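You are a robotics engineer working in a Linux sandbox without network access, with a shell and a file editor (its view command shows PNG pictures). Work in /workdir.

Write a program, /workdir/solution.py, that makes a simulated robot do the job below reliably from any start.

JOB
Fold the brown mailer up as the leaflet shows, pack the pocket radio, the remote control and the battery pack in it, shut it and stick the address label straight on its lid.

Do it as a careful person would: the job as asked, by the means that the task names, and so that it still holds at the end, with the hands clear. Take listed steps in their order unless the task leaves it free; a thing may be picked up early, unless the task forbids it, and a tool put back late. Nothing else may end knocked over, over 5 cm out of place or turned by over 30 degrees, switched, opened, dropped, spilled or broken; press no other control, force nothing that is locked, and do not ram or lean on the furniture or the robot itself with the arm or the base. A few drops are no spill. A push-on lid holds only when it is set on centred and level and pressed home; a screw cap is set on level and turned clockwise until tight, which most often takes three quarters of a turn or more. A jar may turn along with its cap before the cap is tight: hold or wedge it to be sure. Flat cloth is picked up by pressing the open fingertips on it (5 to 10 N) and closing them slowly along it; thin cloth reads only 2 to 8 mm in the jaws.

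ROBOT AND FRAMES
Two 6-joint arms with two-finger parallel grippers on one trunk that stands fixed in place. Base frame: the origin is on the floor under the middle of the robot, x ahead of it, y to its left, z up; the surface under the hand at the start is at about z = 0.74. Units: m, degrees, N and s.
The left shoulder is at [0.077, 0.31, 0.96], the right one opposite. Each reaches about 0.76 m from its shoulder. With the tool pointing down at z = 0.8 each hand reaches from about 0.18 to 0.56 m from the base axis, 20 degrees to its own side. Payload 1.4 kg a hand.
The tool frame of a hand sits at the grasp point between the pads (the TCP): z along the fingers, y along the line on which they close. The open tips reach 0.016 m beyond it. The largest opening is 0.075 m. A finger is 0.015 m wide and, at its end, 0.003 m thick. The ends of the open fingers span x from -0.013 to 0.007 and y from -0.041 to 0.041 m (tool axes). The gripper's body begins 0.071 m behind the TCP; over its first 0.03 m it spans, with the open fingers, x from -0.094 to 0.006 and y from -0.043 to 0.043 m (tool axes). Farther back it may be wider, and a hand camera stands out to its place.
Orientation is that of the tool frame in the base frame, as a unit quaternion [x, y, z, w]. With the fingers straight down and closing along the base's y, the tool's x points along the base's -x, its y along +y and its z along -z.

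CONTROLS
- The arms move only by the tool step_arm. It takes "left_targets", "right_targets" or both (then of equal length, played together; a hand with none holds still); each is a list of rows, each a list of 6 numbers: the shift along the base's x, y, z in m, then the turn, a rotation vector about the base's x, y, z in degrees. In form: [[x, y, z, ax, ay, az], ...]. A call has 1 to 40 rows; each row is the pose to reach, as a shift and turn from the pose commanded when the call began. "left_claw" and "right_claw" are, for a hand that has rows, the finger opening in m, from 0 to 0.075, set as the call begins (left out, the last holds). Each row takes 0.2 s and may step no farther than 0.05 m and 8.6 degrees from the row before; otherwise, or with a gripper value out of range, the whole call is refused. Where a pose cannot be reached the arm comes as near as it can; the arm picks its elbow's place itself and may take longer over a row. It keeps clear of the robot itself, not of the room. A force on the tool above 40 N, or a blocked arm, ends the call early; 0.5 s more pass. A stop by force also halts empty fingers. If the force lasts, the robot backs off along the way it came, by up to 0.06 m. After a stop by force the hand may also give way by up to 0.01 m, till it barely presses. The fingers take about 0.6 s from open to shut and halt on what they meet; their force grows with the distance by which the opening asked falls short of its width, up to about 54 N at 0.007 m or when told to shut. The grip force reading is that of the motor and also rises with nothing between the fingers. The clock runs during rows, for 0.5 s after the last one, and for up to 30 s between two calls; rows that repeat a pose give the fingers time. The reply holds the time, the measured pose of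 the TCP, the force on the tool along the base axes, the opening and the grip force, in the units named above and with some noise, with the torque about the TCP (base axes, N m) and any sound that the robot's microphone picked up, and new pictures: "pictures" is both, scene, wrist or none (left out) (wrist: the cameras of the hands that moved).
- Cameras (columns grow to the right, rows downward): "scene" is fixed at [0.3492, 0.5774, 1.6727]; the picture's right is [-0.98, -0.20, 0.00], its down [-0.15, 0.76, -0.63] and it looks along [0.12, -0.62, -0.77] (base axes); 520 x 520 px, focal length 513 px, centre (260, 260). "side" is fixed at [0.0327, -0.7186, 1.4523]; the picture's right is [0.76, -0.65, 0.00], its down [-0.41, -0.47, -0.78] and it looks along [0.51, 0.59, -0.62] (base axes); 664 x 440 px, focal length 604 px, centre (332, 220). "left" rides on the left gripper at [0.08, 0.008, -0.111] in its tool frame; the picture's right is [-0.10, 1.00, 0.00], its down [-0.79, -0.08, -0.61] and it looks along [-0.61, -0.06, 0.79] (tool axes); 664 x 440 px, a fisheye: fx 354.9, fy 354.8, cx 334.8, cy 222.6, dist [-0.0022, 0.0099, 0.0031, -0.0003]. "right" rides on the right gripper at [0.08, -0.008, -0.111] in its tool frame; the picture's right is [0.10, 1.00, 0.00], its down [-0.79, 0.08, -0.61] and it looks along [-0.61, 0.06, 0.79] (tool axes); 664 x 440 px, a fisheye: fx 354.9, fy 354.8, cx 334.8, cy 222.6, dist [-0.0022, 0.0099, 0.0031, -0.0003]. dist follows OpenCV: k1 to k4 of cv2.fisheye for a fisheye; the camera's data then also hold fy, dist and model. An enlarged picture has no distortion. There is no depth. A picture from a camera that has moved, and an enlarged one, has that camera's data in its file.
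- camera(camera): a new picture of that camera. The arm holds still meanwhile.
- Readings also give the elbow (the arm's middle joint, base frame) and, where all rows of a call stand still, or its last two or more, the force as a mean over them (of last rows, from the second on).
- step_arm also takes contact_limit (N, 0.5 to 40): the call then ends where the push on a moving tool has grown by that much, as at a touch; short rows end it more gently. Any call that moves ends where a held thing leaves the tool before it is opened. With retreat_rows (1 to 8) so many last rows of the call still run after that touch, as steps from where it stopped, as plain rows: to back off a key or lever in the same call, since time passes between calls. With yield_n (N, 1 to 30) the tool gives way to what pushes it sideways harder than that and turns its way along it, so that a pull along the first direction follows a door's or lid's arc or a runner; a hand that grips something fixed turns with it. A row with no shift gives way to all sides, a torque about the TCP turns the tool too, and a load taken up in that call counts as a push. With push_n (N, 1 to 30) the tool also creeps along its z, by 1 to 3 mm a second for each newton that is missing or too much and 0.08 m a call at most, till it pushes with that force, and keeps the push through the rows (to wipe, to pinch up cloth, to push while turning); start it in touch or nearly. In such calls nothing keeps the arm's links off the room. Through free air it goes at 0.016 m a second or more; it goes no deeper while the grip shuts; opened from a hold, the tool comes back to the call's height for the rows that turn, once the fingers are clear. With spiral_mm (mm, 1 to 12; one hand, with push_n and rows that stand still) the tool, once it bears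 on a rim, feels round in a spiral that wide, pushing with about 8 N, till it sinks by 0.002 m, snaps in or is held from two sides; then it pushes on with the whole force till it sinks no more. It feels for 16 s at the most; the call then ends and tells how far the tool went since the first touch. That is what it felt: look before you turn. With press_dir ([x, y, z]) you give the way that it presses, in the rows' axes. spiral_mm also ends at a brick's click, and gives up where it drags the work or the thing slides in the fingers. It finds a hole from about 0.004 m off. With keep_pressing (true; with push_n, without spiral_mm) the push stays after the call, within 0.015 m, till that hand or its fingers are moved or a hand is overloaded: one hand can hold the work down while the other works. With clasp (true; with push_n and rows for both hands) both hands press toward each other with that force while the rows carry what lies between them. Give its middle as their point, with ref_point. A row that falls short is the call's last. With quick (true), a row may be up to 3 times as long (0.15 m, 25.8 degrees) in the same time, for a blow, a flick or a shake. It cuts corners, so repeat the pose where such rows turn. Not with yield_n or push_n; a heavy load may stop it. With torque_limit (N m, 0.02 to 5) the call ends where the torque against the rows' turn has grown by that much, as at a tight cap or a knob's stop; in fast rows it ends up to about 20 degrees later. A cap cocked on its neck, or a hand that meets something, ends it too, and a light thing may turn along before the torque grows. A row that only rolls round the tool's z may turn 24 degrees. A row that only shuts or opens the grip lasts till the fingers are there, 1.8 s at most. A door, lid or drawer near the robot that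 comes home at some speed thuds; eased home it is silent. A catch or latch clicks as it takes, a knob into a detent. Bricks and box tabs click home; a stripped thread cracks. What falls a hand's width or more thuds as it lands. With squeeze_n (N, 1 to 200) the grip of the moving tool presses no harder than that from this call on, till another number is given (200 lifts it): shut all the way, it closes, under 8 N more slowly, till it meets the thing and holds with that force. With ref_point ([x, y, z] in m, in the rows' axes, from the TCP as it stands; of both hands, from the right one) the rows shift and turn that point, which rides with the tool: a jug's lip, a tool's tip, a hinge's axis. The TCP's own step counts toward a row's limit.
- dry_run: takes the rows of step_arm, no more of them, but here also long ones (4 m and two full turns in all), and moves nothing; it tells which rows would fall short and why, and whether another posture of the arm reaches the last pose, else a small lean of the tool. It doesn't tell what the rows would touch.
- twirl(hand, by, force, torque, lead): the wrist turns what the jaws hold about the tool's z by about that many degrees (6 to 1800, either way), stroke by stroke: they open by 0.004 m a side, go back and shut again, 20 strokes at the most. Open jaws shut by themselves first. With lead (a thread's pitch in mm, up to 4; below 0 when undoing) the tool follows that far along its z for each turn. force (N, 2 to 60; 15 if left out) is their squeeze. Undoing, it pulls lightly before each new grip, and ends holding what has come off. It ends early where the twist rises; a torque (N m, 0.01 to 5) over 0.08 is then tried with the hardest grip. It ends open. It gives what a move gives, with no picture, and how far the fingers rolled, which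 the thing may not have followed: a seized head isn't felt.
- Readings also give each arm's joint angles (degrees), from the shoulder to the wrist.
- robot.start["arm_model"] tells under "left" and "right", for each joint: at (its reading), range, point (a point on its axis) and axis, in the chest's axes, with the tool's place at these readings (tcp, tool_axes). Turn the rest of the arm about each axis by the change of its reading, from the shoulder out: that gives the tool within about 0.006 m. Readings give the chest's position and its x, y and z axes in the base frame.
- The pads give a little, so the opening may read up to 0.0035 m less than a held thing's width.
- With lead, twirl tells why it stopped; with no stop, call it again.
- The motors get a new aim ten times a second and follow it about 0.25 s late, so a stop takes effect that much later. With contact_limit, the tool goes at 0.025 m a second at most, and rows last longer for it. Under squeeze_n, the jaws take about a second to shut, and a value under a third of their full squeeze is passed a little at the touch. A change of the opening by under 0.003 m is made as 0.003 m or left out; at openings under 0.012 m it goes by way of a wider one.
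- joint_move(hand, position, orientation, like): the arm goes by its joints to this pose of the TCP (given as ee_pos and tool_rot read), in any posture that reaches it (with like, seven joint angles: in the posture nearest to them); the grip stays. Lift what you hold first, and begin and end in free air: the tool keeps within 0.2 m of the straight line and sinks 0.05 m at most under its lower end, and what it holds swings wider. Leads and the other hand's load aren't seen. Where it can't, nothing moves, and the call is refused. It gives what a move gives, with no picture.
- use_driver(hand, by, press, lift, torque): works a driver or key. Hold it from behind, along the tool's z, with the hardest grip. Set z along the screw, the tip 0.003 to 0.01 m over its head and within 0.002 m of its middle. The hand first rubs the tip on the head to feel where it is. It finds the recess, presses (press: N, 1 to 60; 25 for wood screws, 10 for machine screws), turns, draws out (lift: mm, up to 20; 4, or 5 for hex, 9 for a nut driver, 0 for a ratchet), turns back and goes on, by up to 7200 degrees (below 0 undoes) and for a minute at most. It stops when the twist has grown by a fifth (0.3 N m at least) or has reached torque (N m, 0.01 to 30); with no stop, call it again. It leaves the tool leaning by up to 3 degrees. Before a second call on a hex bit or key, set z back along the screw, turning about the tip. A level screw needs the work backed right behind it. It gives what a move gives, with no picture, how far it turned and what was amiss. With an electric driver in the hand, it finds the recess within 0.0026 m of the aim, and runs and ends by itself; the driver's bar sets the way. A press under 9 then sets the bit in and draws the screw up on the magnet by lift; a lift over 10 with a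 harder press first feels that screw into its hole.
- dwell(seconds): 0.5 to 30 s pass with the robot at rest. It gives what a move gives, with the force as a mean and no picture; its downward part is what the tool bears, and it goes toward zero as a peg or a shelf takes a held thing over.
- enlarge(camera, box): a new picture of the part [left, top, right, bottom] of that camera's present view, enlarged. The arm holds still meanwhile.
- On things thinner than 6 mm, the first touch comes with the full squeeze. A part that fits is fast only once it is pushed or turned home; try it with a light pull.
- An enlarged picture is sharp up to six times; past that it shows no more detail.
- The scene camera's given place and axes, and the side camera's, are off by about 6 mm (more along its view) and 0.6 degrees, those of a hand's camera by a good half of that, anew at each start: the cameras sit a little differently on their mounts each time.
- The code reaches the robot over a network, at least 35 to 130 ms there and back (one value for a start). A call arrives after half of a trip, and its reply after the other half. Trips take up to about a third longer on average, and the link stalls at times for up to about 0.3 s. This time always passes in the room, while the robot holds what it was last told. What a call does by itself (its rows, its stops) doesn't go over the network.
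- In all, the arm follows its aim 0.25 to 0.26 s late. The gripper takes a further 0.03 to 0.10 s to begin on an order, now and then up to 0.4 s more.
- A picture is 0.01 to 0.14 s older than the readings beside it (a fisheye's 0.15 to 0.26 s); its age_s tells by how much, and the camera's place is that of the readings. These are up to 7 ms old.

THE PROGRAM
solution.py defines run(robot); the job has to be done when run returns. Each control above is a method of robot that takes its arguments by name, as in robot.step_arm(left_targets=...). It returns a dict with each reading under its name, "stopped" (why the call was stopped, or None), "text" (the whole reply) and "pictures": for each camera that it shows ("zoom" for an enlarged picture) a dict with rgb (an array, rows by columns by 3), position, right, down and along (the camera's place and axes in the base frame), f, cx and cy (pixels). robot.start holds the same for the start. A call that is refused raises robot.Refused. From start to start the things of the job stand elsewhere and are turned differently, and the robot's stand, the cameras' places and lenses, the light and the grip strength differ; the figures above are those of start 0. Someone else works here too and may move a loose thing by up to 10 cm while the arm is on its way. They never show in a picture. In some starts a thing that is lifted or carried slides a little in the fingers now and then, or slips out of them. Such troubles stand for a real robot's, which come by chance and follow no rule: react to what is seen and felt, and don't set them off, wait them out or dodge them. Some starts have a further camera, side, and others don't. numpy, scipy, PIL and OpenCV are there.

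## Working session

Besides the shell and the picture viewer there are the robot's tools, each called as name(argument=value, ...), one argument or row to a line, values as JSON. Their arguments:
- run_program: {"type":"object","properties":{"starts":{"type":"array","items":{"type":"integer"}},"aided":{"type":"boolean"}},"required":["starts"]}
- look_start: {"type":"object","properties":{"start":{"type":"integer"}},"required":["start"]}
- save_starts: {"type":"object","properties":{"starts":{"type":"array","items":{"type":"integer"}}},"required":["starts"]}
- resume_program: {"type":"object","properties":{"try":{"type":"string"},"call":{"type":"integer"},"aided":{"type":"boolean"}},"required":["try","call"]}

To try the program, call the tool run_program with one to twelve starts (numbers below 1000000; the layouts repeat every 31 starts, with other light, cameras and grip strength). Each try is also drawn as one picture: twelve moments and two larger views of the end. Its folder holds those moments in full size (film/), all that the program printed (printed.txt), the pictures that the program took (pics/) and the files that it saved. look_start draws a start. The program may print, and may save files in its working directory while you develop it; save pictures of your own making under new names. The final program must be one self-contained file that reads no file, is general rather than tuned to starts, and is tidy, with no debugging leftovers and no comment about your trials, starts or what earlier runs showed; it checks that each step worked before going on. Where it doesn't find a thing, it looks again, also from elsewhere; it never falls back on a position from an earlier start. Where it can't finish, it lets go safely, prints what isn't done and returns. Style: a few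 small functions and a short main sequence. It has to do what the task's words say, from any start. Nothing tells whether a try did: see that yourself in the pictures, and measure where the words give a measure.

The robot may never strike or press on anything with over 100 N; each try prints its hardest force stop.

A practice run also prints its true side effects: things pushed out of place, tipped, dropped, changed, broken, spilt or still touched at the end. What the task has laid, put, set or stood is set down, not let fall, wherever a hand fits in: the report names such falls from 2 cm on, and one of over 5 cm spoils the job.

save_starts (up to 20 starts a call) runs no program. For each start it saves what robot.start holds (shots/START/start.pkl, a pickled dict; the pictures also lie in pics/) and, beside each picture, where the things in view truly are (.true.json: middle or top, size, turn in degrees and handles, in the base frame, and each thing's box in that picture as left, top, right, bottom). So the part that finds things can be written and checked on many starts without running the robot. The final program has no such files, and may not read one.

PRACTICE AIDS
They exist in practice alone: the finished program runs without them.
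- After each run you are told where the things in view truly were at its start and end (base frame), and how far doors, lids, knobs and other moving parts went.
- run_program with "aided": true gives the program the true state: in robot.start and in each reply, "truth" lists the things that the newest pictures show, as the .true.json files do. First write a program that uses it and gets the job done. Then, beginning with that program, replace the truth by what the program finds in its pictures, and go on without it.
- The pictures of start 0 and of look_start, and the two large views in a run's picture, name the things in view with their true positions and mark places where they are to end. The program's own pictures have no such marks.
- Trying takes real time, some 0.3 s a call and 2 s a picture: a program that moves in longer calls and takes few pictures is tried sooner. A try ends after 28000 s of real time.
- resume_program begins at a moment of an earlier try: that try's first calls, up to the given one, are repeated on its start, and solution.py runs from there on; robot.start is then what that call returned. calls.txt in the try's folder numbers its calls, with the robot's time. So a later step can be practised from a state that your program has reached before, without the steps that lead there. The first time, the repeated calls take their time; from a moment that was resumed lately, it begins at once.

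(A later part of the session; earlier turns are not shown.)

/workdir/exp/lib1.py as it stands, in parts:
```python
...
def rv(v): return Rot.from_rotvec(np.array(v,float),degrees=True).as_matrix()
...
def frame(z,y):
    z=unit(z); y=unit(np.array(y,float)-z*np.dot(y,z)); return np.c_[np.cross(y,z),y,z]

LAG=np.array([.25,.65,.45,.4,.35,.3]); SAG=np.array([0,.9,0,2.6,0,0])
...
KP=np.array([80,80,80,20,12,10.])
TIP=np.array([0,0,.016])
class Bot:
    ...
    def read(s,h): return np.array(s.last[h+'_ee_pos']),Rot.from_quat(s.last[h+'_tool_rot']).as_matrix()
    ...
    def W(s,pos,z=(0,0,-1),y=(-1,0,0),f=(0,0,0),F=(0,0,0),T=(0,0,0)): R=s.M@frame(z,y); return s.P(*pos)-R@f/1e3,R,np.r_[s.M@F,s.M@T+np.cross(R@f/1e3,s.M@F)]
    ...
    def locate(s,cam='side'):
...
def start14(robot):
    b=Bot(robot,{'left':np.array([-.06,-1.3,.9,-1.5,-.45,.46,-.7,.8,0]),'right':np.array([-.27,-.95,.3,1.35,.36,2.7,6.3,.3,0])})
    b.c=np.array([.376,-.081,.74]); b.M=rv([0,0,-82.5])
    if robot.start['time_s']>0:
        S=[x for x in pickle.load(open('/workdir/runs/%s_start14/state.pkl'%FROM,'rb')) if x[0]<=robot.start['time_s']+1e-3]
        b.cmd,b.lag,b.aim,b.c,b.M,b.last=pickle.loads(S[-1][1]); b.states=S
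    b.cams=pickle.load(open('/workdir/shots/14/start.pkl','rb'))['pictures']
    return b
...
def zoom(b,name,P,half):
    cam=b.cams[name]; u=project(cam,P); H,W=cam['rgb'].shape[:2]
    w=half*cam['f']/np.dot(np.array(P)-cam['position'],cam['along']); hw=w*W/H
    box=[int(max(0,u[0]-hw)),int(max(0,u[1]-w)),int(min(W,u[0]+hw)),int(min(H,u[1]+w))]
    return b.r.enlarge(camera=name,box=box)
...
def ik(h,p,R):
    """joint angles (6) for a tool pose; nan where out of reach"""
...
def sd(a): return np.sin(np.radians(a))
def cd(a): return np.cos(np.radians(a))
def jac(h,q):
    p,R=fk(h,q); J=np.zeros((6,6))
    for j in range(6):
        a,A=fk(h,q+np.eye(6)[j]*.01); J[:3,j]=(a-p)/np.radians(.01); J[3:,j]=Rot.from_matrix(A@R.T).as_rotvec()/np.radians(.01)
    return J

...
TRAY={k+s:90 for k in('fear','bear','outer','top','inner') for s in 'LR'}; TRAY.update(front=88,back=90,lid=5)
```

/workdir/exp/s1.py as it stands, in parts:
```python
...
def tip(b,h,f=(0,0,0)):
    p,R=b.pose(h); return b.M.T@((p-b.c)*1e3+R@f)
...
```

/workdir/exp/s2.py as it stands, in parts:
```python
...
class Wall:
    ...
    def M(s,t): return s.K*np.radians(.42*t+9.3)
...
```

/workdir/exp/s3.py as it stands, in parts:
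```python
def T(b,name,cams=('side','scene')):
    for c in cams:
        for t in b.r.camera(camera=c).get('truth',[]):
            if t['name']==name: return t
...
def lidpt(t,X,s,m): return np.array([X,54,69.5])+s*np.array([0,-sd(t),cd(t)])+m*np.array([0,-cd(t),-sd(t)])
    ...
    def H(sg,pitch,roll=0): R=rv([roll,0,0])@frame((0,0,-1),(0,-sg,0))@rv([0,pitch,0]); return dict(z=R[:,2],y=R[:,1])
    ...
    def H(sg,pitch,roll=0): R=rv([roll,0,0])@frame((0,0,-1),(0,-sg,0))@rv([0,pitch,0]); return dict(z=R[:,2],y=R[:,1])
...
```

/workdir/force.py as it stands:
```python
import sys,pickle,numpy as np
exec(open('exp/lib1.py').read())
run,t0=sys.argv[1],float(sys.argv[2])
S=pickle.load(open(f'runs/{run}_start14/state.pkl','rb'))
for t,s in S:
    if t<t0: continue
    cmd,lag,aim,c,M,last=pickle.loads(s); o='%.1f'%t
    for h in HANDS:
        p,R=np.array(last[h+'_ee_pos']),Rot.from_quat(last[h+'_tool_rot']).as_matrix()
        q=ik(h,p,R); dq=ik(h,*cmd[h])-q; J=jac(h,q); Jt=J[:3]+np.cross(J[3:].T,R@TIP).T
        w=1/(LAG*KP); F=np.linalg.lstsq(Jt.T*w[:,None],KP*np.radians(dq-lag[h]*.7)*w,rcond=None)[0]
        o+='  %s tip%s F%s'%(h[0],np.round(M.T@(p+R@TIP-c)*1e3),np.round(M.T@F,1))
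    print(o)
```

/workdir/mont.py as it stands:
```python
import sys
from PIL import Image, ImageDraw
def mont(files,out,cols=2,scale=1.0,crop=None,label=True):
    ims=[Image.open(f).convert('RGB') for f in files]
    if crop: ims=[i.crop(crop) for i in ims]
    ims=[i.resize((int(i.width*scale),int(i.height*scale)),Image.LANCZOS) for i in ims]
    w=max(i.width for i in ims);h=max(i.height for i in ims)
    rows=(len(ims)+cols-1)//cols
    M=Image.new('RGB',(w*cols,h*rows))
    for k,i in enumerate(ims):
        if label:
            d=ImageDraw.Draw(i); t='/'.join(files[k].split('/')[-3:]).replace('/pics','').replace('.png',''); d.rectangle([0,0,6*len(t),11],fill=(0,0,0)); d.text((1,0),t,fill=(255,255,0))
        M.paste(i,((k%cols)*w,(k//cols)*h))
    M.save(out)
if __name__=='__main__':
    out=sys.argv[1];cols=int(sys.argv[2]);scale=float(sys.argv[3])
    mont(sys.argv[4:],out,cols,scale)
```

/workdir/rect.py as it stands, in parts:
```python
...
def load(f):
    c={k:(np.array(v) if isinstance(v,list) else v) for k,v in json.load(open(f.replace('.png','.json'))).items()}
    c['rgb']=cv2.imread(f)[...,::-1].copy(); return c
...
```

```bash
cd /workdir
cat > exp/s4.py <<'E'
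def HH(sg,pitch,roll=0): R=rv([roll,0,0])@frame((0,0,-1),(0,-sg,0))@rv([0,pitch,0]); return dict(z=R[:,2],y=R[:,1])
def force(b,h):
    q=ik(h,*b.read(h)); dq=ik(h,*b.cmd[h])-q; J=jac(h,q); Jt=J[:3]+np.cross(J[3:].T,b.read(h)[1]@TIP).T; w=1/(LAG*KP)
    return np.round(b.M.T@np.linalg.lstsq(Jt.T*w[:,None],KP*np.radians(dq-b.lag[h]*.7)*w,rcond=None)[0])
def few(b,tag,keys=('tuck flap','lid')):
    A={}
    for c in ('side','scene'):
        for t in zoom(b,c,b.P(0,0,60),.2).get('truth',[]):
            if t['name'][13:] in keys: A[t['name'][13:16]]=round(t['now'])
            if t['name']=='brown mailer': A['M']=(*np.round(b.M.T@(t['centre']-b.c)*1e3).astype(int).tolist(),t['yaw'])
    print(tag,'R',np.round(tip(b,'right')),force(b,'right'),'L',np.round(tip(b,'left')),force(b,'left'),A)
def shut(b,X=-4):
    h,o='right','left'; W=b.W; H=lambda pitch,roll=0:HH(1,pitch,roll)
    def P(t,ph,off=0,N=0,d=50,roll=14):
        a=t+ph; u=np.array([0,-sd(a),cd(a)]); n=np.array([0,cd(a),sd(a)])
        return W(lidpt(t,X,105,0)+u*d+n*(3+off),F=-n*N,**H(-25,roll))
    B=lambda z,F=0,Y=57:W((0,Y,z),F=(0,-F,0),**HH(-1,-38,-9))
    def go(way,t,ph,z=50,back=True,**k):
        b.ang=dict(TRAY,lid=t,flap=ph,wingL=88,wingR=88)
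        if back: k[o]=[B(z,max(0,way[-1][2][:3]@b.M[:,1]-.7),57+(50-z)/6)]
        b.go(**{h:way},**dict(dict(step=.005,hold=1),**k)); few(b,(t,ph))
    go([P(t,ph,0,N) for t,ph,N in ((57,0,0),(70,2,1),(80,4,2),(88,8,3),(88,20,4),(88,32,5),(87,46,6))],87,46,step=.008,hold=8)
    go([P(88,22),P(70,22),P(60,20,12),W((X,-125,150),**H(-25,15))],60,24,step=.012)
    E=lambda Y,z,F,roll=20,pitch=-22:W((X,Y,z),F=(0,F,-.1*F),**H(pitch,roll))
    go([E(-125,98,0),E(-108,98,0)],64,24,step=.012)
    go([E(-100,94,5),E(-88,86,6)],62,55); go([E(-72,80,5.5),E(-56,78,5)],50,95); go([E(-42,78,4.5),E(-34,78,4.5)],45,120,hold=8)
    go([E(-50,80,2),E(-75,95,0),E(-105,125,0),E(-80,185,0,10)],40,65,step=.012)
    L=lambda t,off=0,F=0,roll=6:W(lidpt(t,X,90,-4-off),F=(0,-F*cd(t),-F*sd(t)),**H(-25,roll))
    go([L(28,14,0,10),L(30,0,0,10),L(50,0,1.5,10)],50,65,step=.01)
    G=lambda t,ph,off=0,N=0:P(t,ph,off,N,d=42,roll=26)
    go([L(50,15,0,14),G(50,40,12),G(50,65),G(50,85,0,1.5),G(50,100,0,2.5),G(50,116,0,3)],50,116,step=.008)
    go([W((X,-44,86),F=(0,3,-.5),**H(-25,27))],57,114,z=38)
    go([W((X,-44,79),F=(0,3,-.5),**H(-25,28))],64,110,z=26)
    go([W((X,-46,77),F=(0,3,-.5),**H(-25,28))],70,105,z=18)
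    go([W((X,-70,85),**H(-25,26)),W((X,-80,140),**H(-25,15))],70,100,z=18,step=.012)
    b.go(left=[B(20,0,75),W((-50,85,100),**HH(-1,-38,-9)),W((-200,60,140),**HH(-1,-38,-9))],step=.02); few(b,'free')
    go([L(66,15),L(70,0,1),L(80,0,2),L(90,0,3)],90,90,back=False,step=.008); go([L(90,0,10)],90,90,back=False,hold=10)
    go([L(90),L(90,50)],90,90,back=False,step=.01,hold=10)
E
./mk e42 402
```

```text
shut 641 n=34 lfing:back=1@0 lfing:lid=0@0 rfing:flap=1@25
shut 642 n=15 lfing:back=1@0 lfing:lid=0@0 rfing:flap=0@5 rhand:flap=1@0
shut 644 n=8 lfing:back=1@0 lfing:lid=0@0
shut 645 n=6 lfing:back=1@0 lfing:lid=0@0 rfing:flap=1@2
shut 645 n=9 lfing:back=1@0 lfing:lid=0@0 lhand:lid=11@0 rfing:flap=0@5
shut 645 n=13 lfing:back=1@0 lfing:lid=0@0 lhand:lid=6@0 rfing:flap=1@3 rhand:lid=11@4 rhand:flap=11@4
shut 646 n=16 lfing:back=1@0 lfing:lid=0@0 lhand:lid=1@0 rfing:flap=0@3 rhand:lid=12@0 rhand:flap=6@0
shut 648 n=19 lfing:back=1@0 lfing:lid=0@0 lhand:lid=11@0 LR=1@10 rfing:lid=1@17
shut 650 n=22 lfing:back=1@0 lfing:lid=0@0 lhand:lid=11@0 LR=19@1 rfing:flap=1@20
shut 651 n=4 lfing:back=0@2 lfing:lid=1@0 rfing:flap=0@1 lhand:lid=8@2
shut 652 n=4 lfing:back=0@1 lfing:lid=0@1 lhand:lid=4@2 rfing:flap=0@0
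shut 653 n=3 lfing:back=1@0 lfing:lid=1@0 lhand:back=7@1 lhand:lid=1@1 rfing:flap=1@0
shut 654 n=9 lfing:back=1@0 lfing:lid=1@0 lhand:back=7@0 lhand:lid=1@0 rfing:flap=1@0
shut 655 n=14 lhand:back=11@0 lhand:lid=7@0
shut 656 n=16 rfing:lid=2@14
shut 656 n=12 rfing:lid=2@0
shut 657 n=18 rfing:lid=2@0
dry ok 53 calls
```

```bash
cd /workdir; python3 - <<'E'
s=open('exp/s4.py').read()
s=s.replace("B=lambda z,F=0,Y=57:W((0,Y,z),F=(0,-F,0),**HH(-1,-38,-9))","B=lambda z,F=0,Y=57:W((0,Y,z),F=(0,-F,0),**HH(-1,np.interp(z,[30,50],[-48,-38]),np.interp(z,[30,50],[0,-9])))")
s=s.replace("57+(50-z)/6)]","np.interp(z,[20,35,50],[70,65,57]))]")
s=s.replace("L=lambda t,off=0,F=0,roll=6:W(lidpt(t,X,90,-4-off),F=(0,-F*cd(t),-F*sd(t)),**H(-25,roll))","L=lambda t,off=0,F=0,roll=6,X=X:W(lidpt(t,X,90,-4-off),F=(0,-F*cd(t),-F*sd(t)),**H(-25 if X<20 else -35,roll))")
s=s.replace("go([L(28,14,0,10),L(30,0,0,10),L(50,0,1.5,10)]","go([L(28,14,0,10,50),L(30,0,0,10,50),L(50,0,1.5,10,50)]").replace("go([L(50,15,0,14),","go([L(50,15,0,14,50),")
s=s.replace("57,114,z=38","57,114,z=40").replace("64,110,z=26","64,110,z=30").replace("70,105,z=18","70,105,z=22").replace("70,100,z=18","70,100,z=22").replace("B(20,0,75)","B(24,0,85)")
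open('exp/s4.py','w').write(s)
E
./mk e42 402 | tail -12
```

```text
shut 646 n=16 lfing:back=1@0 lfing:lid=0@0 lhand:lid=1@0 rfing:flap=0@3 rhand:lid=12@0 rhand:flap=6@0
shut 648 n=20 lfing:back=1@0 lfing:lid=0@0 lhand:lid=11@0 LR=11@11 rfing:lid=1@18
shut 650 n=24 lfing:back=1@0 lfing:lid=0@0 lhand:lid=11@0 LR=34@1 rfing:flap=1@22
shut 651 n=4 lfing:back=0@0 lfing:lid=0@2 lhand:lid=3@2 rfing:flap=0@1
shut 652 n=4 lfing:back=0@2 lfing:lid=0@0 lhand:lid=1@1 rfing:flap=0@0 lhand:back=7@2 lhand:wingL=10@2
shut 653 n=3 lfing:back=1@0 lfing:lid=0@0 lhand:back=3@0 lhand:lid=0@0 lhand:wingL=9@1 rfing:flap=1@0
shut 654 n=9 lfing:back=1@0 lfing:lid=0@0 lhand:back=3@0 lhand:lid=1@0 lhand:wingL=9@0 rfing:flap=1@0
shut 655 n=14 lhand:back=2@0 lhand:lid=1@0
shut 656 n=16 rfing:lid=2@14
shut 656 n=12 rfing:lid=2@0
shut 657 n=18 rfing:lid=2@0
dry ok 53 calls
```

```bash
cd /workdir; sed -i 's/L(28,14,0,10,50),L(30,0,0,10,50),L(50,0,1.5,10,50)/L(30,12,0,16,65),L(32,0,0,16,65),L(50,0,1.5,16,65)/; s/L(50,15,0,14,50)/L(50,15,0,16,65)/' exp/s4.py; ./mk e42 402 | grep "648\|650\|dry"
```

```text
shut 648 n=19 lfing:back=1@0 lfing:lid=0@0 lhand:lid=11@0 LR=25@11 rfing:lid=1@17
shut 650 n=25 lfing:back=1@0 lfing:lid=0@0 lhand:lid=11@0 rfing:flap=1@23
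dry ok 53 calls
```

resume_program(
  try="runs/086_start14",
  call=402,
  aided=true,
)

```text
start 14: the program ran to its end; ended at 556 s after 53 calls; force stops 0; side effects: none; picture: runs/093_start14/film.png
truly, at the start (base frame, m): brown mailer middle [0.376, -0.081, 0.741], turned -82.0 degrees; pocket radio middle [0.334, 0.216, 0.748], turned -82.0 degrees; brown mailer inside top [0.38, -0.08, 0.743], turned -82.0 degrees; remote control middle [0.462, 0.275, 0.748], turned -116.0 degrees; battery pack middle [0.545, 0.192, 0.748], turned -96.0 degrees; address label middle [0.449, -0.428, 0.815], turned -71.0 degrees; brown mailer front wall middle [0.289, -0.093, 0.741], turned to 0.0 degrees (shut 90.0, open 0.0); brown mailer right front ear middle [0.306, -0.21, 0.741], turned to -0.0 degrees (shut 90.0, open 0.0); brown mailer right outer wall middle [0.393, -0.212, 0.741], turned to -0.0 degrees (shut 90.0, open 0.0); brown mailer left front ear middle [0.274, 0.025, 0.741], turned to -0.0 degrees (shut 90.0, open 0.0); brown mailer right wall top middle [0.398, -0.249, 0.741], turned to 0.0 degrees (shut 90.0, open 0.0); brown mailer back wall middle [0.463, -0.069, 0.741], turned to -0.0 degrees (shut 90.0, open 0.0); brown mailer left outer wall middle [0.358, 0.05, 0.741], turned to -0.0 degrees (shut 90.0, open 0.0); brown mailer right back ear middle [0.477, -0.187, 0.741], turned to 0.0 degrees (shut 90.0, open 0.0); brown mailer right inner wall middle [0.403, -0.286, 0.741], turned to 0.0 degrees (shut 90.0, open 0.0); brown mailer left wall top middle [0.353, 0.087, 0.741], turned to 0.0 degrees (shut 90.0, open 0.0)
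truly, at the end (base frame, m): brown mailer middle [0.428, -0.01, 0.741], turned -85.0 degrees; pocket radio middle [0.432, 0.001, 0.766], turned -87.0 degrees; remote control middle [0.425, 0.002, 0.751], turned -85.0 degrees; battery pack middle [0.566, 0.188, 0.748], turned -98.0 degrees; address label middle [0.449, -0.428, 0.815], turned -71.0 degrees; brown mailer tuck flap middle [0.357, -0.016, 0.838], turned to 49.3 degrees (shut 90.0, open 0.0); brown mailer lid middle [0.432, -0.01, 0.831], turned to 65.1 degrees (shut 90.0, open 0.0); brown mailer front wall middle [0.375, -0.015, 0.775], turned to 91.0 degrees (shut 90.0, open 0.0); brown mailer left lid wing middle [0.415, 0.076, 0.808], turned to 88.7 degrees (shut 90.0, open 0.0); brown mailer left wall top middle [0.42, 0.084, 0.809], turned to 92.2 degrees (shut 90.0, open 0.0); brown mailer right lid wing middle [0.43, -0.098, 0.808], turned to 88.7 degrees (shut 90.0, open 0.0); brown mailer right wall top middle [0.436, -0.105, 0.81], turned to 85.4 degrees (shut 90.0, open 0.0); brown mailer left inner wall middle [0.42, 0.081, 0.776], turned to 87.2 degrees (shut 90.0, open 0.0); brown mailer left outer wall middle [0.42, 0.088, 0.776], turned to 89.6 degrees (shut 90.0, open 0.0); brown mailer back wall middle [0.481, -0.006, 0.776], turned to 91.1 degrees (shut 90.0, open 0.0); brown mailer right front ear middle [0.407, -0.108, 0.774], turned to 89.5 degrees (shut 90.0, open 0.0)
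truly, parts that move: brown mailer front wall turns from 90 (shut) to 0 (open) degrees: 0 at the start, 0 to 91.2 on the way, 91 at the end; brown mailer right front ear turns from 90 (shut) to 0 (open) degrees: -0 at the start, -0 to 89.5 on the way, 89.5 at the end; brown mailer right outer wall turns from 90 (shut) to 0 (open) degrees: -0 at the start, -0 to -0 on the way, -0 at the end; brown mailer left front ear turns from 90 (shut) to 0 (open) degrees: -0 at the start, -0 to -0 on the way, -0 at the end; brown mailer right wall top turns from 90 (shut) to 0 (open) degrees: 0 at the start, 0 to 85.4 on the way, 85.4 at the end; brown mailer back wall turns from 90 (shut) to 0 (open) degrees: -0 at the start, -0 to 91.1 on the way, 91.1 at the end; brown mailer left outer wall turns from 90 (shut) to 0 (open) degrees: -0 at the start, -0 to 89.6 on the way, 89.6 at the end; brown mailer right back ear turns from 90 (shut) to 0 (open) degrees: 0 at the start, 0 to 0 on the way, 0 at the end
(87, 46) R [ -6. -82.  55.] [ -4.   7. -13.] L [ 5. 50. 47.] [-2. -3.  2.] {'M': (3, -9, 2, -93.0), 'tuc': 51, 'lid': 86}
(60, 24) R [  -4. -126.  150.] [0. 0. 0.] L [ 3. 53. 47.] [-1. -0.  2.] {'M': (4, -8, 1, -93.0), 'lid': 64, 'tuc': 26}
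(64, 24) R [  -3. -109.   96.] [-0.  0. -0.] L [ 3. 54. 47.] [-1. -0.  2.] {'M': (4, -8, 1, -93.0), 'tuc': 26, 'lid': 64}
(62, 55) R [  7. -89.  82.] [-3.  8. -2.] L [ 5. 55. 48.] [-2. -6.  2.] {'M': (7, -1, 2, -89.0), 'tuc': 56, 'lid': 58}
(50, 95) R [  8. -56.  75.] [-2.  6. -1.] L [ 4. 62. 49.] [-2. -6.  2.] {'M': (6, 5, 1, -88.0), 'tuc': 91, 'lid': 48}
(45, 120) R [  5. -32.  75.] [-1.  4.  0.] L [ 3. 60. 50.] [-1. -5.  1.] {'M': (7, 4, 1, -87.0), 'tuc': 115, 'lid': 39}
(40, 65) R [ -3. -80. 183.] [ 1. -0.  1.] L [ 3. 61. 51.] [-1. -1.  2.] {'M': (6, 3, 1, -88.0), 'lid': 39, 'tuc': 63}
(50, 65) R [ 65. -15. 128.] [ 1. -2.  1.] L [ 2. 60. 51.] [-1. -1.  1.] {'M': (7, 1, 1, -88.0), 'lid': 55, 'tuc': 62}
(50, 116) R [ -3. -47.  97.] [-2.  7. -4.] L [ 3. 60. 50.] [-2. -4.  2.] {'M': (9, 3, 1, -87.0), 'tuc': 99, 'lid': 62}
(57, 114) R [ -2. -46.  86.] [-2.  5. -3.] L [ 4. 68. 48.] [-1. -3. -1.] {'M': (9, 9, 1, -85.0), 'tuc': 98, 'lid': 62}
(64, 110) R [ -2. -47.  78.] [-1.  5. -2.] L [ 6. 76. 43.] [-1. -3. -1.] {'M': (8, 10, 1, -85.0), 'tuc': 98, 'lid': 62}
(70, 105) R [ -2. -46.  78.] [-0.  4. -1.] L [ 7. 79. 38.] [-1. -3. -3.] {'M': (8, 11, 1, -85.0), 'tuc': 98, 'lid': 62}
(70, 100) R [ -3. -81. 139.] [ 1. -0.  2.] L [ 5. 82. 34.] [-0. -1. -2.] {'M': (8, 11, 1, -85.0), 'tuc': 63, 'lid': 62}
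free R [ -3. -81. 139.] [ 1. -0.  2.] L [-199.   57.  136.] [-0.  1.  0.] {'M': (8, 11, 1, -85.0), 'tuc': 63, 'lid': 62}
(90, 90) R [ -4. -34.  79.] [-1.  1. -6.] L [-199.   58.  136.] [-0.  1.  0.] {'M': (8, 11, 1, -85.0), 'tuc': 50, 'lid': 86}
(90, 90) R [ -4. -35.  76.] [ -1.   0. -12.] L [-199.   58.  136.] [-0.  1.  0.] {'M': (8, 11, 1, -85.0), 'tuc': 41, 'lid': 87}
(90, 90) R [ -1. -37. 122.] [-0. -0.  1.] L [-199.   58.  136.] [-0.  1.  0.] {'M': (8, 11, 1, -85.0), 'tuc': 49, 'lid': 65}
```

```bash
cd /workdir; grep step_arm runs/093_start14/calls.txt | tail -18 | tr '\n' ';'
cat >> exp/s4.py <<'E'
def fork(b,t=41,X=12,XL=0,d=34,w=40,roll=28,pitch=-35):
    h,o='right','left'; W=b.W; H=lambda pitch,roll=0:HH(1,pitch,roll)
    def P(t,ph,off=0,N=0,T=0):
        a=t+ph; u=np.array([0,-sd(a),cd(a)]); n=np.array([0,cd(a),sd(a)]); R=frame(**H(pitch,roll))
        return W(lidpt(t,X,105,0)+u*d+n*(1.4+off),F=-n*N+u*T,f=np.array([5,w/2,0]),**H(pitch,roll))
    B=lambda F=0,Y=59:W((XL,Y,36),F=(0,-F,0),**HH(-1,-44,-14))
    def go(way,t,ph,back=True,**k):
        b.ang=dict(TRAY,lid=t,flap=ph,wingL=88,wingR=88)
        if back: k[o]=[B(max(0,way[-1][2][:3]@b.M[:,1]-.7))]
        b.go(**{h:way},**dict(dict(step=.005,hold=1),**k)); few(b,(t,ph))
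    go([P(t,50,25),P(t,58,6)],t,63,step=.012,right_claw=w/1e3)
    go([P(t,63),P(t,75,0,2),P(t,90,0,3.5,-1)],t,90); go([P(t+2,105,0,4.5),P(t+4,120,0,5)],t+4,120)
    go([P(55,120,0,5,1.5)],55,120); go([P(66,114,0,4.5,2)],66,114)
    go([P(66,114,14),P(50,90,30)],66,100,step=.012)
    b.go(left=[B(0,75),W((-50,85,100),**HH(-1,-38,-9)),W((-200,60,140),**HH(-1,-38,-9))],step=.02,right=[b.aim[h]],right_claw=0); few(b,'free')
    L=lambda t,off=0,F=0:W(lidpt(t,0,90,-4-off),F=(0,-F*cd(t),-F*sd(t)),**H(-25,6))
    go([L(62,20),L(70,0,1),L(80,0,2),L(90,0,3)],90,90,back=False,step=.008); go([L(90,0,10)],90,90,back=False,hold=10)
    go([L(90),L(90,50)],90,90,back=False,step=.01,hold=10)
E
cat > exp/e43.py <<'E'
FROM='093'
def run(robot):
    b=start14(robot); b.locate(); fork(b)
E
```

```text
402 498.8 s step_arm;405 506.4 s step_arm;408 510.1 s step_arm;411 512.4 s step_arm;414 514.3 s step_arm;417 516.8 s step_arm;420 520.1 s step_arm;423 524.1 s step_arm;426 528.6 s step_arm;429 534.3 s step_arm;432 535.8 s step_arm;435 537.3 s step_arm;438 538.6 s step_arm;441 541.1 s step_arm;444 544.6 s step_arm;447 548.6 s step_arm;450 551.7 s step_arm;453 556.0 s step_arm;
```

```bash
cd /workdir; ./mk e43 423
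```

```text
fork 668 n=8 lfing:back=1@0 lfing:lid=1@0 lhand:lid=1@0
fork 669 n=7 lfing:back=1@0 lfing:lid=1@0 lhand:lid=1@0 rfing:flap=2@5
fork 669 n=6 lfing:back=1@0 lfing:lid=0@0 lhand:lid=1@0 rfing:flap=2@4 LR=34@4
fork 670 n=5 lfing:back=1@0 lfing:lid=1@0 lhand:lid=5@0 rfing:flap=1@0
fork 670 n=5 lfing:back=1@0 lfing:lid=1@0 rfing:flap=0@1 rfing:lid=1@3
fork 671 n=8 lfing:back=1@0 lfing:lid=1@0 rfing:lid=0@1 rfing:flap=1@0
fork 674 n=16 rfing:lid=2@14
fork 674 n=12 rfing:lid=2@0
fork 675 n=18 rfing:lid=2@0
dry ok 32 calls
```

```bash
cd /workdir; sed -i 's/B=lambda F=0,Y=59:W((XL,Y,36),F=(0,-F,0),\*\*HH(-1,-44,-14))/B=lambda F=0,Y=58:W((XL,Y,50),F=(0,-F,0),**HH(-1,-42,-14))/' exp/s4.py; ./mk e43 423
```

```text
fork 668 n=8 lfing:back=1@0 lfing:lid=1@0 lhand:lid=4@0
fork 669 n=7 lfing:back=1@0 lfing:lid=1@0 lhand:lid=6@0 rfing:flap=2@5
fork 669 n=6 lfing:back=1@0 lfing:lid=1@0 lhand:lid=9@0 rfing:flap=2@4
fork 670 n=5 lfing:back=1@0 lfing:lid=1@0 rfing:flap=1@0
fork 670 n=5 lfing:back=1@0 lfing:lid=1@0 rfing:flap=0@1 rfing:lid=1@3
fork 671 n=8 lfing:back=1@0 lfing:lid=1@0 rfing:lid=0@1 rfing:flap=1@0
fork 674 n=16 rfing:lid=2@14
fork 674 n=12 rfing:lid=2@0
fork 675 n=18 rfing:lid=2@0
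dry ok 32 calls
```

resume_program(
  try="runs/093_start14",
  call=423,
  aided=true,
)

```text
start 14: the program ran to its end; ended at 551 s after 32 calls; force stops 0; side effects: none; picture: runs/094_start14/film.png
truly, at the start (base frame, m): brown mailer middle [0.376, -0.081, 0.741], turned -82.0 degrees; pocket radio middle [0.334, 0.216, 0.748], turned -82.0 degrees; brown mailer inside top [0.38, -0.08, 0.743], turned -82.0 degrees; remote control middle [0.462, 0.275, 0.748], turned -116.0 degrees; battery pack middle [0.545, 0.192, 0.748], turned -96.0 degrees; address label middle [0.449, -0.428, 0.815], turned -71.0 degrees; brown mailer front wall middle [0.289, -0.093, 0.741], turned to 0.0 degrees (shut 90.0, open 0.0); brown mailer right front ear middle [0.306, -0.21, 0.741], turned to -0.0 degrees (shut 90.0, open 0.0); brown mailer right outer wall middle [0.393, -0.212, 0.741], turned to -0.0 degrees (shut 90.0, open 0.0); brown mailer left front ear middle [0.274, 0.025, 0.741], turned to -0.0 degrees (shut 90.0, open 0.0); brown mailer right wall top middle [0.398, -0.249, 0.741], turned to 0.0 degrees (shut 90.0, open 0.0); brown mailer back wall middle [0.463, -0.069, 0.741], turned to -0.0 degrees (shut 90.0, open 0.0); brown mailer left outer wall middle [0.358, 0.05, 0.741], turned to -0.0 degrees (shut 90.0, open 0.0); brown mailer right back ear middle [0.477, -0.187, 0.741], turned to 0.0 degrees (shut 90.0, open 0.0); brown mailer right inner wall middle [0.403, -0.286, 0.741], turned to 0.0 degrees (shut 90.0, open 0.0); brown mailer left wall top middle [0.353, 0.087, 0.741], turned to 0.0 degrees (shut 90.0, open 0.0)
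truly, at the end (base frame, m): brown mailer middle [0.4, -0.009, 0.741], turned -87.0 degrees; pocket radio middle [0.403, 0.002, 0.766], turned -88.0 degrees; battery pack middle [0.566, 0.188, 0.748], turned -98.0 degrees; address label middle [0.449, -0.428, 0.815], turned -71.0 degrees; brown mailer lid middle [0.4, -0.009, 0.807], turned to 91.4 degrees (shut 90.0, open 0.0); brown mailer tuck flap middle [0.348, -0.012, 0.774], turned to 88.2 degrees (shut 90.0, open 0.0); brown mailer front wall middle [0.345, -0.012, 0.775], turned to 89.3 degrees (shut 90.0, open 0.0); brown mailer right wall top middle [0.405, -0.104, 0.81], turned to 85.4 degrees (shut 90.0, open 0.0); brown mailer left wall top middle [0.394, 0.086, 0.809], turned to 92.1 degrees (shut 90.0, open 0.0); brown mailer back wall middle [0.453, -0.007, 0.776], turned to 91.1 degrees (shut 90.0, open 0.0); brown mailer right lid wing middle [0.406, -0.097, 0.782], turned to 89.1 degrees (shut 90.0, open 0.0); brown mailer right inner wall middle [0.404, -0.101, 0.777], turned to 94.0 degrees (shut 90.0, open 0.0); brown mailer left lid wing middle [0.396, 0.078, 0.782], turned to 89.1 degrees (shut 90.0, open 0.0); brown mailer right front ear middle [0.374, -0.106, 0.774], turned to 89.5 degrees (shut 90.0, open 0.0); brown mailer right outer wall middle [0.405, -0.108, 0.776], turned to 89.6 degrees (shut 90.0, open 0.0); brown mailer left inner wall middle [0.395, 0.082, 0.776], turned to 87.3 degrees (shut 90.0, open 0.0)
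truly, parts that move: brown mailer front wall turns from 90 (shut) to 0 (open) degrees: 0 at the start, 0 to 91.2 on the way, 89.3 at the end; brown mailer right front ear turns from 90 (shut) to 0 (open) degrees: -0 at the start, -0 to 89.5 on the way, 89.5 at the end; brown mailer right outer wall turns from 90 (shut) to 0 (open) degrees: -0 at the start, -0 to 89.6 on the way, 89.6 at the end; brown mailer left front ear turns from 90 (shut) to 0 (open) degrees: -0 at the start, -0 to -0 on the way, -0 at the end; brown mailer right wall top turns from 90 (shut) to 0 (open) degrees: 0 at the start, 0 to 85.4 on the way, 85.4 at the end; brown mailer back wall turns from 90 (shut) to 0 (open) degrees: -0 at the start, -0 to 91.1 on the way, 91.1 at the end; brown mailer left outer wall turns from 90 (shut) to 0 (open) degrees: -0 at the start, -0 to 89.6 on the way, 89.6 at the end; brown mailer right back ear turns from 90 (shut) to 0 (open) degrees: 0 at the start, 0 to 0 on the way, 0 at the end
(41, 63) R [  9. -34. 161.] [-1.  1. -1.] L [ 1. 59. 50.] [-0. -0.  0.] {'M': (1, -1, 1, -88.0), 'tuc': 63, 'lid': 39}
(41, 90) R [ 10. -27. 136.] [-1.  4. -2.] L [ 3. 54. 49.] [-1. -2.  0.] {'M': (1, -4, 1, -86.0), 'tuc': 95, 'lid': 43}
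(45, 120) R [ 11. -13. 124.] [-2.  7. -3.] L [ 3. 54. 48.] [-2. -4.  1.] {'M': (2, -3, 2, -86.0), 'tuc': 124, 'lid': 46}
(55, 120) R [ 11. -15. 111.] [-1.  5. -3.] L [ 3. 54. 48.] [-1. -4.  1.] {'M': (2, -3, 1, -86.0), 'tuc': 126, 'lid': 48}
(66, 114) R [ 10. -17.  98.] [-1.  4. -4.] L [ 3. 54. 48.] [-1. -4.  1.] {'M': (2, -3, 1, -86.0), 'tuc': 129, 'lid': 57}
(66, 100) R [  8. -58. 143.] [ 1. -1.  1.] L [ 0. 56. 47.] [-0.  0. -0.] {'M': (1, -20, 1, -87.0), 'tuc': 108, 'lid': 56}
free R [  8. -57. 143.] [0. 0. 0.] L [-200.   58.  135.] [-1.  1.  2.] {'M': (1, -20, 1, -87.0), 'tuc': 108, 'lid': 56}
(90, 90) R [ -3. -32.  75.] [ 1. -2. -2.] L [-200.   58.  135.] [-0.  1.  2.] {'M': (1, -20, 1, -87.0), 'lid': 89, 'tuc': 90}
(90, 90) R [ -2. -33.  71.] [ 2. -2. -7.] L [-200.   58.  135.] [-0.  1.  2.] {'M': (1, -20, 1, -87.0), 'lid': 91, 'tuc': 88}
(90, 90) R [  1. -37. 122.] [ 0. -0.  1.] L [-200.   58.  135.] [-1.  0.  2.] {'M': (1, -20, 1, -87.0), 'lid': 91, 'tuc': 88}
```

```bash
cd /workdir; tail -4 runs/094_start14/calls.txt; cat > exp/e44.py <<'E'
FROM='094'
def run(robot):
    b=start14(robot); b.locate()
    for c in ('scene','side'):
        for P,hf in (((.449,-.428,.8),.09),):
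            r=zoom(b,c,np.array(P),hf); print([t for t in r['truth'] if 'label' in t['name'] or 'feed' in t['name']])
    robot.enlarge(camera='scene',box=[330,130,520,420])
    def V(p,z,y): return (np.array(p),frame(z,y),np.zeros(6))
    b.go(right=[V((.33,-.25,.92),(0,0,-1),(0,1,0))],right_claw=.075)
    b.go(right=[V((.33,-.40,.90),(.45,-.1,-1),(0,1,0))],pictures='wrist',hold=2)
    b.go(right=[V((.30,-.33,.86),(.3,-.7,-1),(.7,.7,0))],pictures='wrist',hold=2)
E
./mk e44 $(grep step_arm runs/094_start14/calls.txt | tail -1 | cut -d' ' -f1)
```

```text
452 546.5 s enlarge
453 550.6 s step_arm
454 550.7 s enlarge
455 550.8 s enlarge
Traceback (most recent call last):
KeyError: 'truth'
```

```bash
cd /workdir; sed -i "s/r\['truth'\]/r.get('truth',[])/" exp/e44.py; ./mk e44 453
```

```text
dry ok 8 calls
```

resume_program(
  try="runs/094_start14",
  call=453,
  aided=true,
)

```text
start 14: the program ran to its end; ended at 560 s after 8 calls; force stops 0; side effects: none; picture: runs/095_start14/film.png
truly, at the start (base frame, m): brown mailer middle [0.376, -0.081, 0.741], turned -82.0 degrees; pocket radio middle [0.334, 0.216, 0.748], turned -82.0 degrees; brown mailer inside top [0.38, -0.08, 0.743], turned -82.0 degrees; remote control middle [0.462, 0.275, 0.748], turned -116.0 degrees; battery pack middle [0.545, 0.192, 0.748], turned -96.0 degrees; address label middle [0.449, -0.428, 0.815], turned -71.0 degrees; brown mailer front wall middle [0.289, -0.093, 0.741], turned to 0.0 degrees (shut 90.0, open 0.0); brown mailer right front ear middle [0.306, -0.21, 0.741], turned to -0.0 degrees (shut 90.0, open 0.0); brown mailer right outer wall middle [0.393, -0.212, 0.741], turned to -0.0 degrees (shut 90.0, open 0.0); brown mailer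 left front ear middle [0.274, 0.025, 0.741], turned to -0.0 degrees (shut 90.0, open 0.0); brown mailer right wall top middle [0.398, -0.249, 0.741], turned to 0.0 degrees (shut 90.0, open 0.0); brown mailer back wall middle [0.463, -0.069, 0.741], turned to -0.0 degrees (shut 90.0, open 0.0); brown mailer left outer wall middle [0.358, 0.05, 0.741], turned to -0.0 degrees (shut 90.0, open 0.0); brown mailer right back ear middle [0.477, -0.187, 0.741], turned to 0.0 degrees (shut 90.0, open 0.0); brown mailer right inner wall middle [0.403, -0.286, 0.741], turned to 0.0 degrees (shut 90.0, open 0.0); brown mailer left wall top middle [0.353, 0.087, 0.741], turned to 0.0 degrees (shut 90.0, open 0.0)
truly, at the end (base frame, m): brown mailer middle [0.4, -0.009, 0.741], turned -87.0 degrees; pocket radio middle [0.403, 0.002, 0.766], turned -88.0 degrees; battery pack middle [0.566, 0.188, 0.748], turned -98.0 degrees; address label middle [0.449, -0.428, 0.815], turned -71.0 degrees; brown mailer left wall top middle [0.394, 0.086, 0.809], turned to 92.1 degrees (shut 90.0, open 0.0); brown mailer left back ear middle [0.424, 0.087, 0.774], turned to 89.5 degrees (shut 90.0, open 0.0); brown mailer left outer wall middle [0.394, 0.089, 0.776], turned to 89.6 degrees (shut 90.0, open 0.0); brown mailer left lid wing middle [0.396, 0.078, 0.782], turned to 89.1 degrees (shut 90.0, open 0.0); brown mailer left inner wall middle [0.395, 0.082, 0.776], turned to 87.3 degrees (shut 90.0, open 0.0); label feeder middle [0.485, -0.416, 0.777], turned -71.0 degrees; brown mailer lid middle [0.4, -0.009, 0.807], turned to 91.4 degrees (shut 90.0, open 0.0); brown mailer back wall middle [0.453, -0.007, 0.776], turned to 91.1 degrees (shut 90.0, open 0.0); brown mailer right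 wall top middle [0.405, -0.104, 0.81], turned to 85.4 degrees (shut 90.0, open 0.0); brown mailer right outer wall middle [0.405, -0.108, 0.776], turned to 89.6 degrees (shut 90.0, open 0.0); brown mailer right lid wing middle [0.406, -0.097, 0.782], turned to 89.1 degrees (shut 90.0, open 0.0); brown mailer tuck flap middle [0.348, -0.012, 0.774], turned to 88.2 degrees (shut 90.0, open 0.0)
truly, parts that move: brown mailer front wall turns from 90 (shut) to 0 (open) degrees: 0 at the start, 0 to 90.7 on the way, 89.3 at the end; brown mailer right front ear turns from 90 (shut) to 0 (open) degrees: -0 at the start, -0 to 89.5 on the way, 89.5 at the end; brown mailer right outer wall turns from 90 (shut) to 0 (open) degrees: -0 at the start, -0 to 89.6 on the way, 89.6 at the end; brown mailer left front ear turns from 90 (shut) to 0 (open) degrees: -0 at the start, -0 to -0 on the way, -0 at the end; brown mailer right wall top turns from 90 (shut) to 0 (open) degrees: 0 at the start, 0 to 85.4 on the way, 85.4 at the end; brown mailer back wall turns from 90 (shut) to 0 (open) degrees: -0 at the start, -0 to 91.1 on the way, 91.1 at the end; brown mailer left outer wall turns from 90 (shut) to 0 (open) degrees: -0 at the start, -0 to 89.6 on the way, 89.6 at the end; brown mailer right back ear turns from 90 (shut) to 0 (open) degrees: 0 at the start, 0 to 0 on the way, 0 at the end
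[{'name': 'address label', 'centre': [0.449, -0.428, 0.815], 'size': [0.1, 0.091, 0.0], 'yaw': -71.0, 'tilt': 0, 'foot_top_z': [0.814, 0.816]}]
[{'name': 'address label', 'centre': [0.449, -0.428, 0.815], 'size': [0.1, 0.091, 0.0], 'yaw': -71.0, 'tilt': 0, 'foot_top_z': [0.814, 0.816]}]
```

```bash
cd /workdir; ls runs/095_start14/pics/*.png; python3 mont.py v/a.png 3 0.8 $(ls runs/095_start14/pics/*.png | tail -5)
```

```text
runs/095_start14/pics/525_zoom.png
runs/095_start14/pics/526_zoom.png
runs/095_start14/pics/527_zoom.png
runs/095_start14/pics/528_zoom.png
runs/095_start14/pics/529_zoom.png
runs/095_start14/pics/531_right.png
runs/095_start14/pics/532_right.png
```

View /workdir/v/a.png

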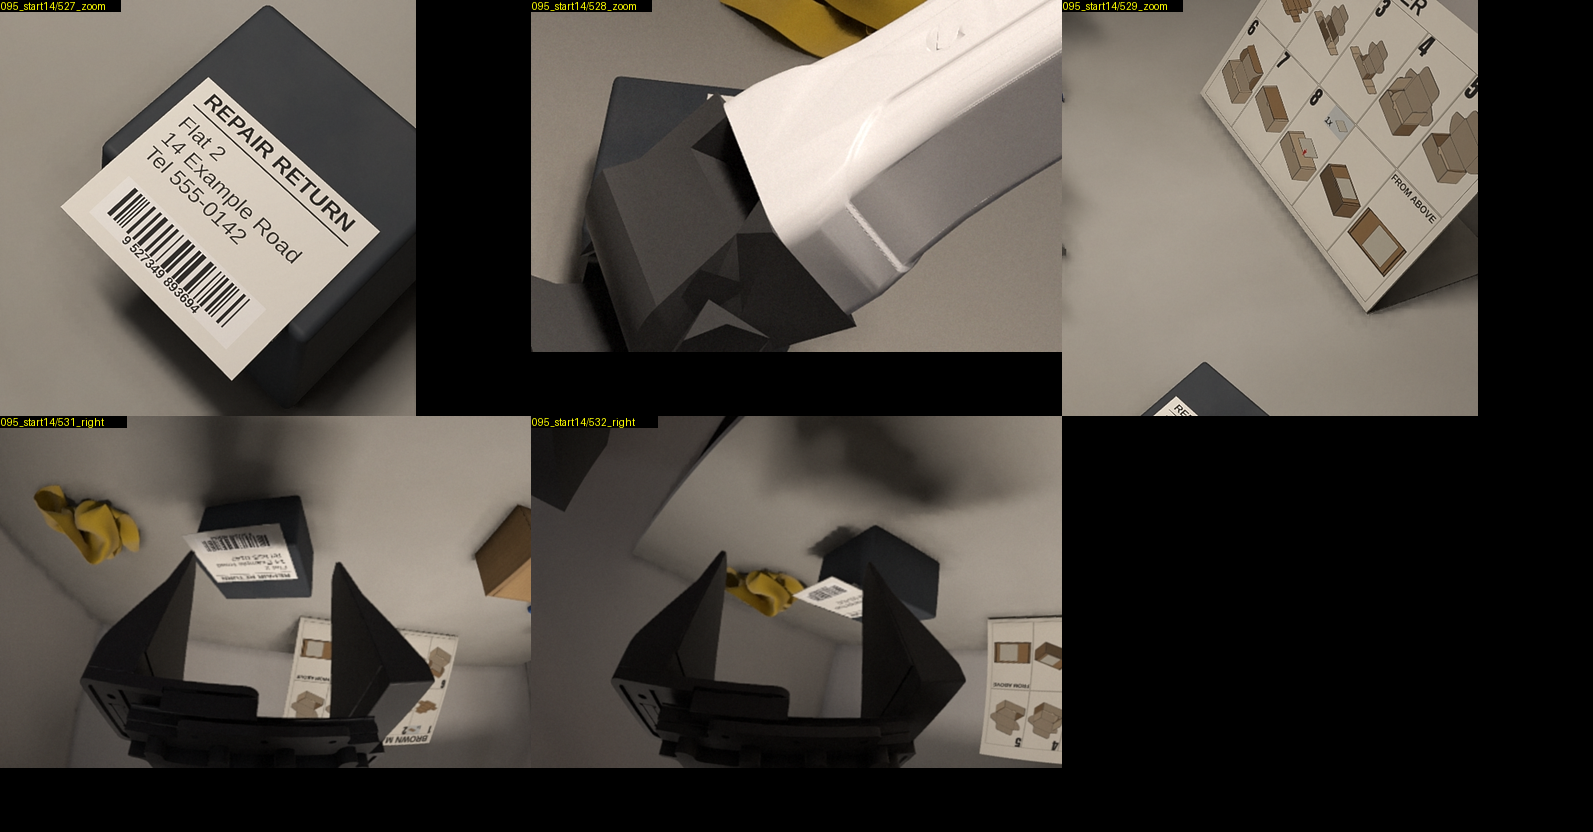

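```bash
cd /workdir; python3 - <<'E'
import cv2,numpy as np
im=cv2.imread('runs/095_start14/pics/529_zoom.png'); print(im.shape)
cv2.imwrite('v/a.png',cv2.resize(im[150:400,250:520],None,fx=3.5,fy=3.5,interpolation=cv2.INTER_CUBIC))
E
python3 - <<'E'
import json,glob,numpy as np
for n in range(31):
    T={}
    for f in glob.glob(f'/workdir/shots/{n}/pics/*.true.json'):
        d=json.load(open(f)); d=d['things'] if isinstance(d,dict) and 'things' in d else d
        for t in d: T[t['name']]=t
    l=T.get('address label'); m=T.get('brown mailer')
    print(n,l and (l['centre'][:2],l['yaw']),m and (m['centre'][:2],m['yaw']),[ (T[k]['centre'][:2],T[k]['yaw']) for k in ('pocket radio','remote control','battery pack') if k in T])
E
```

```text
(520, 520, 3)
0 ([0.534, -0.466], -98.0) ([0.453, -0.14], -129.0) [([0.407, 0.209], -94.0), ([0.486, 0.251], -89.0), ([0.594, 0.232], -75.0)]
1 ([0.389, -0.352], -75.0) ([0.327, 0.022], -88.0) [([0.295, 0.326], -97.0), ([0.406, 0.359], -92.0), ([0.472, 0.336], -71.0)]
2 ([0.504, -0.5], -99.0) ([0.409, -0.117], -87.0) [([0.41, 0.188], -93.0), ([0.496, 0.21], -99.0), ([0.588, 0.146], -115.0)]
3 ([0.487, -0.308], -94.0) ([0.389, -0.014], -63.0) [([0.342, 0.296], -126.0), ([0.447, 0.323], -91.0), ([0.548, 0.296], -84.0)]
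4 ([0.397, -0.51], -84.0) ([0.308, -0.177], -99.0) [([0.282, 0.183], -70.0), ([0.381, 0.214], -89.0), ([0.452, 0.145], -79.0)]
5 ([0.522, -0.347], -117.0) ([0.434, -0.062], -76.0) [([0.39, 0.29], -102.0), ([0.479, 0.273], -97.0), ([0.564, 0.252], -100.0)]
6 ([0.479, -0.516], -94.0) ([0.429, -0.142], -69.0) [([0.387, 0.153], -112.0), ([0.477, 0.2], -95.0), ([0.549, 0.162], -62.0)]
7 ([0.442, -0.45], -83.0) ([0.378, -0.108], -119.0) [([0.345, 0.229], -86.0), ([0.434, 0.238], -83.0), ([0.544, 0.21], -120.0)]
8 ([0.462, -0.326], -75.0) ([0.412, 0.006], -97.0) [([0.314, 0.32], -84.0), ([0.417, 0.363], -92.0), ([0.484, 0.338], -85.0)]
9 ([0.469, -0.514], -72.0) ([0.421, -0.152], -131.0) [([0.346, 0.181], -77.0), ([0.424, 0.21], -97.0), ([0.535, 0.143], -104.0)]
10 ([0.522, -0.373], -107.0) ([0.421, -0.069], -112.0) [([0.367, 0.249], -88.0), ([0.514, 0.334], -117.0), ([0.559, 0.215], -98.0)]
11 ([0.532, -0.379], -61.0) ([0.466, -0.055], -100.0) [([0.404, 0.333], -87.0), ([0.49, 0.34], -94.0), ([0.57, 0.271], -62.0)]
12 ([0.444, -0.49], -90.0) ([0.339, -0.135], -74.0) [([0.257, 0.16], -88.0), ([0.415, 0.179], -83.0), ([0.474, 0.138], -89.0)]
13 ([0.548, -0.413], -102.0) ([0.459, -0.084], -93.0) [([0.377, 0.274], -111.0), ([0.483, 0.279], -72.0), ([0.561, 0.243], -101.0)]
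14 ([0.449, -0.428], -71.0) ([0.376, -0.081], -82.0) [([0.334, 0.216], -82.0), ([0.462, 0.275], -116.0), ([0.545, 0.192], -96.0)]
15 ([0.479, -0.481], -86.0) ([0.368, -0.13], -109.0) [([0.334, 0.198], -84.0), ([0.427, 0.25], -108.0), ([0.528, 0.233], -71.0)]
16 ([0.406, -0.369], -66.0) ([0.378, -0.042], -68.0) [([0.282, 0.334], -78.0), ([0.401, 0.322], -119.0), ([0.492, 0.337], -84.0)]
17 ([0.551, -0.448], -58.0) ([0.458, -0.055], -73.0) [([0.422, 0.284], -88.0), ([0.549, 0.278], -101.0), ([0.624, 0.289], -94.0)]
18 ([0.411, -0.52], -94.0) ([0.362, -0.121], -125.0) [([0.299, 0.159], -99.0), ([0.402, 0.204], -61.0), ([0.488, 0.151], -96.0)]
19 ([0.385, -0.313], -82.0) ([0.333, 0.057], -61.0) [([0.277, 0.386], -74.0), ([0.372, 0.427], -88.0), ([0.49, 0.335], -67.0)]
20 ([0.592, -0.301], -103.0) ([0.478, 0.022], -96.0) [([0.449, 0.329], -86.0), ([0.535, 0.375], -94.0), ([0.599, 0.262], -115.0)]
21 ([0.429, -0.439], -69.0) ([0.374, -0.118], -71.0) [([0.354, 0.218], -90.0), ([0.426, 0.28], -96.0), ([0.515, 0.176], -67.0)]
22 ([0.442, -0.397], -57.0) ([0.308, -0.044], -83.0) [([0.282, 0.286], -60.0), ([0.394, 0.275], -70.0), ([0.492, 0.228], -122.0)]
23 ([0.428, -0.467], -94.0) ([0.301, -0.111], -71.0) [([0.288, 0.216], -76.0), ([0.412, 0.271], -91.0), ([0.483, 0.208], -53.0)]
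24 ([0.383, -0.373], -63.0) ([0.317, -0.011], -109.0) [([0.273, 0.306], -81.0), ([0.365, 0.38], -86.0), ([0.452, 0.289], -108.0)]
25 ([0.505, -0.324], -126.0) ([0.397, 0.04], -98.0) [([0.418, 0.331], -92.0), ([0.498, 0.332], -75.0), ([0.587, 0.335], -108.0)]
26 ([0.422, -0.282], -114.0) ([0.391, 0.007], -97.0) [([0.257, 0.347], -107.0), ([0.347, 0.388], -81.0), ([0.497, 0.361], -68.0)]
27 ([0.393, -0.326], -84.0) ([0.314, 0.035], -102.0) [([0.297, 0.339], -110.0), ([0.382, 0.385], -90.0), ([0.446, 0.337], -91.0)]
28 ([0.458, -0.49], -64.0) ([0.309, -0.168], -108.0) [([0.304, 0.187], -80.0), ([0.382, 0.184], -93.0), ([0.452, 0.171], -108.0)]
29 ([0.434, -0.381], -72.0) ([0.378, -0.037], -105.0) [([0.325, 0.247], -113.0), ([0.417, 0.302], -98.0), ([0.5, 0.26], -63.0)]
30 ([0.435, -0.468], -90.0) ([0.42, -0.148], -92.0) [([0.349, 0.184], -79.0), ([0.433, 0.194], -79.0), ([0.517, 0.112], -52.0)]
```

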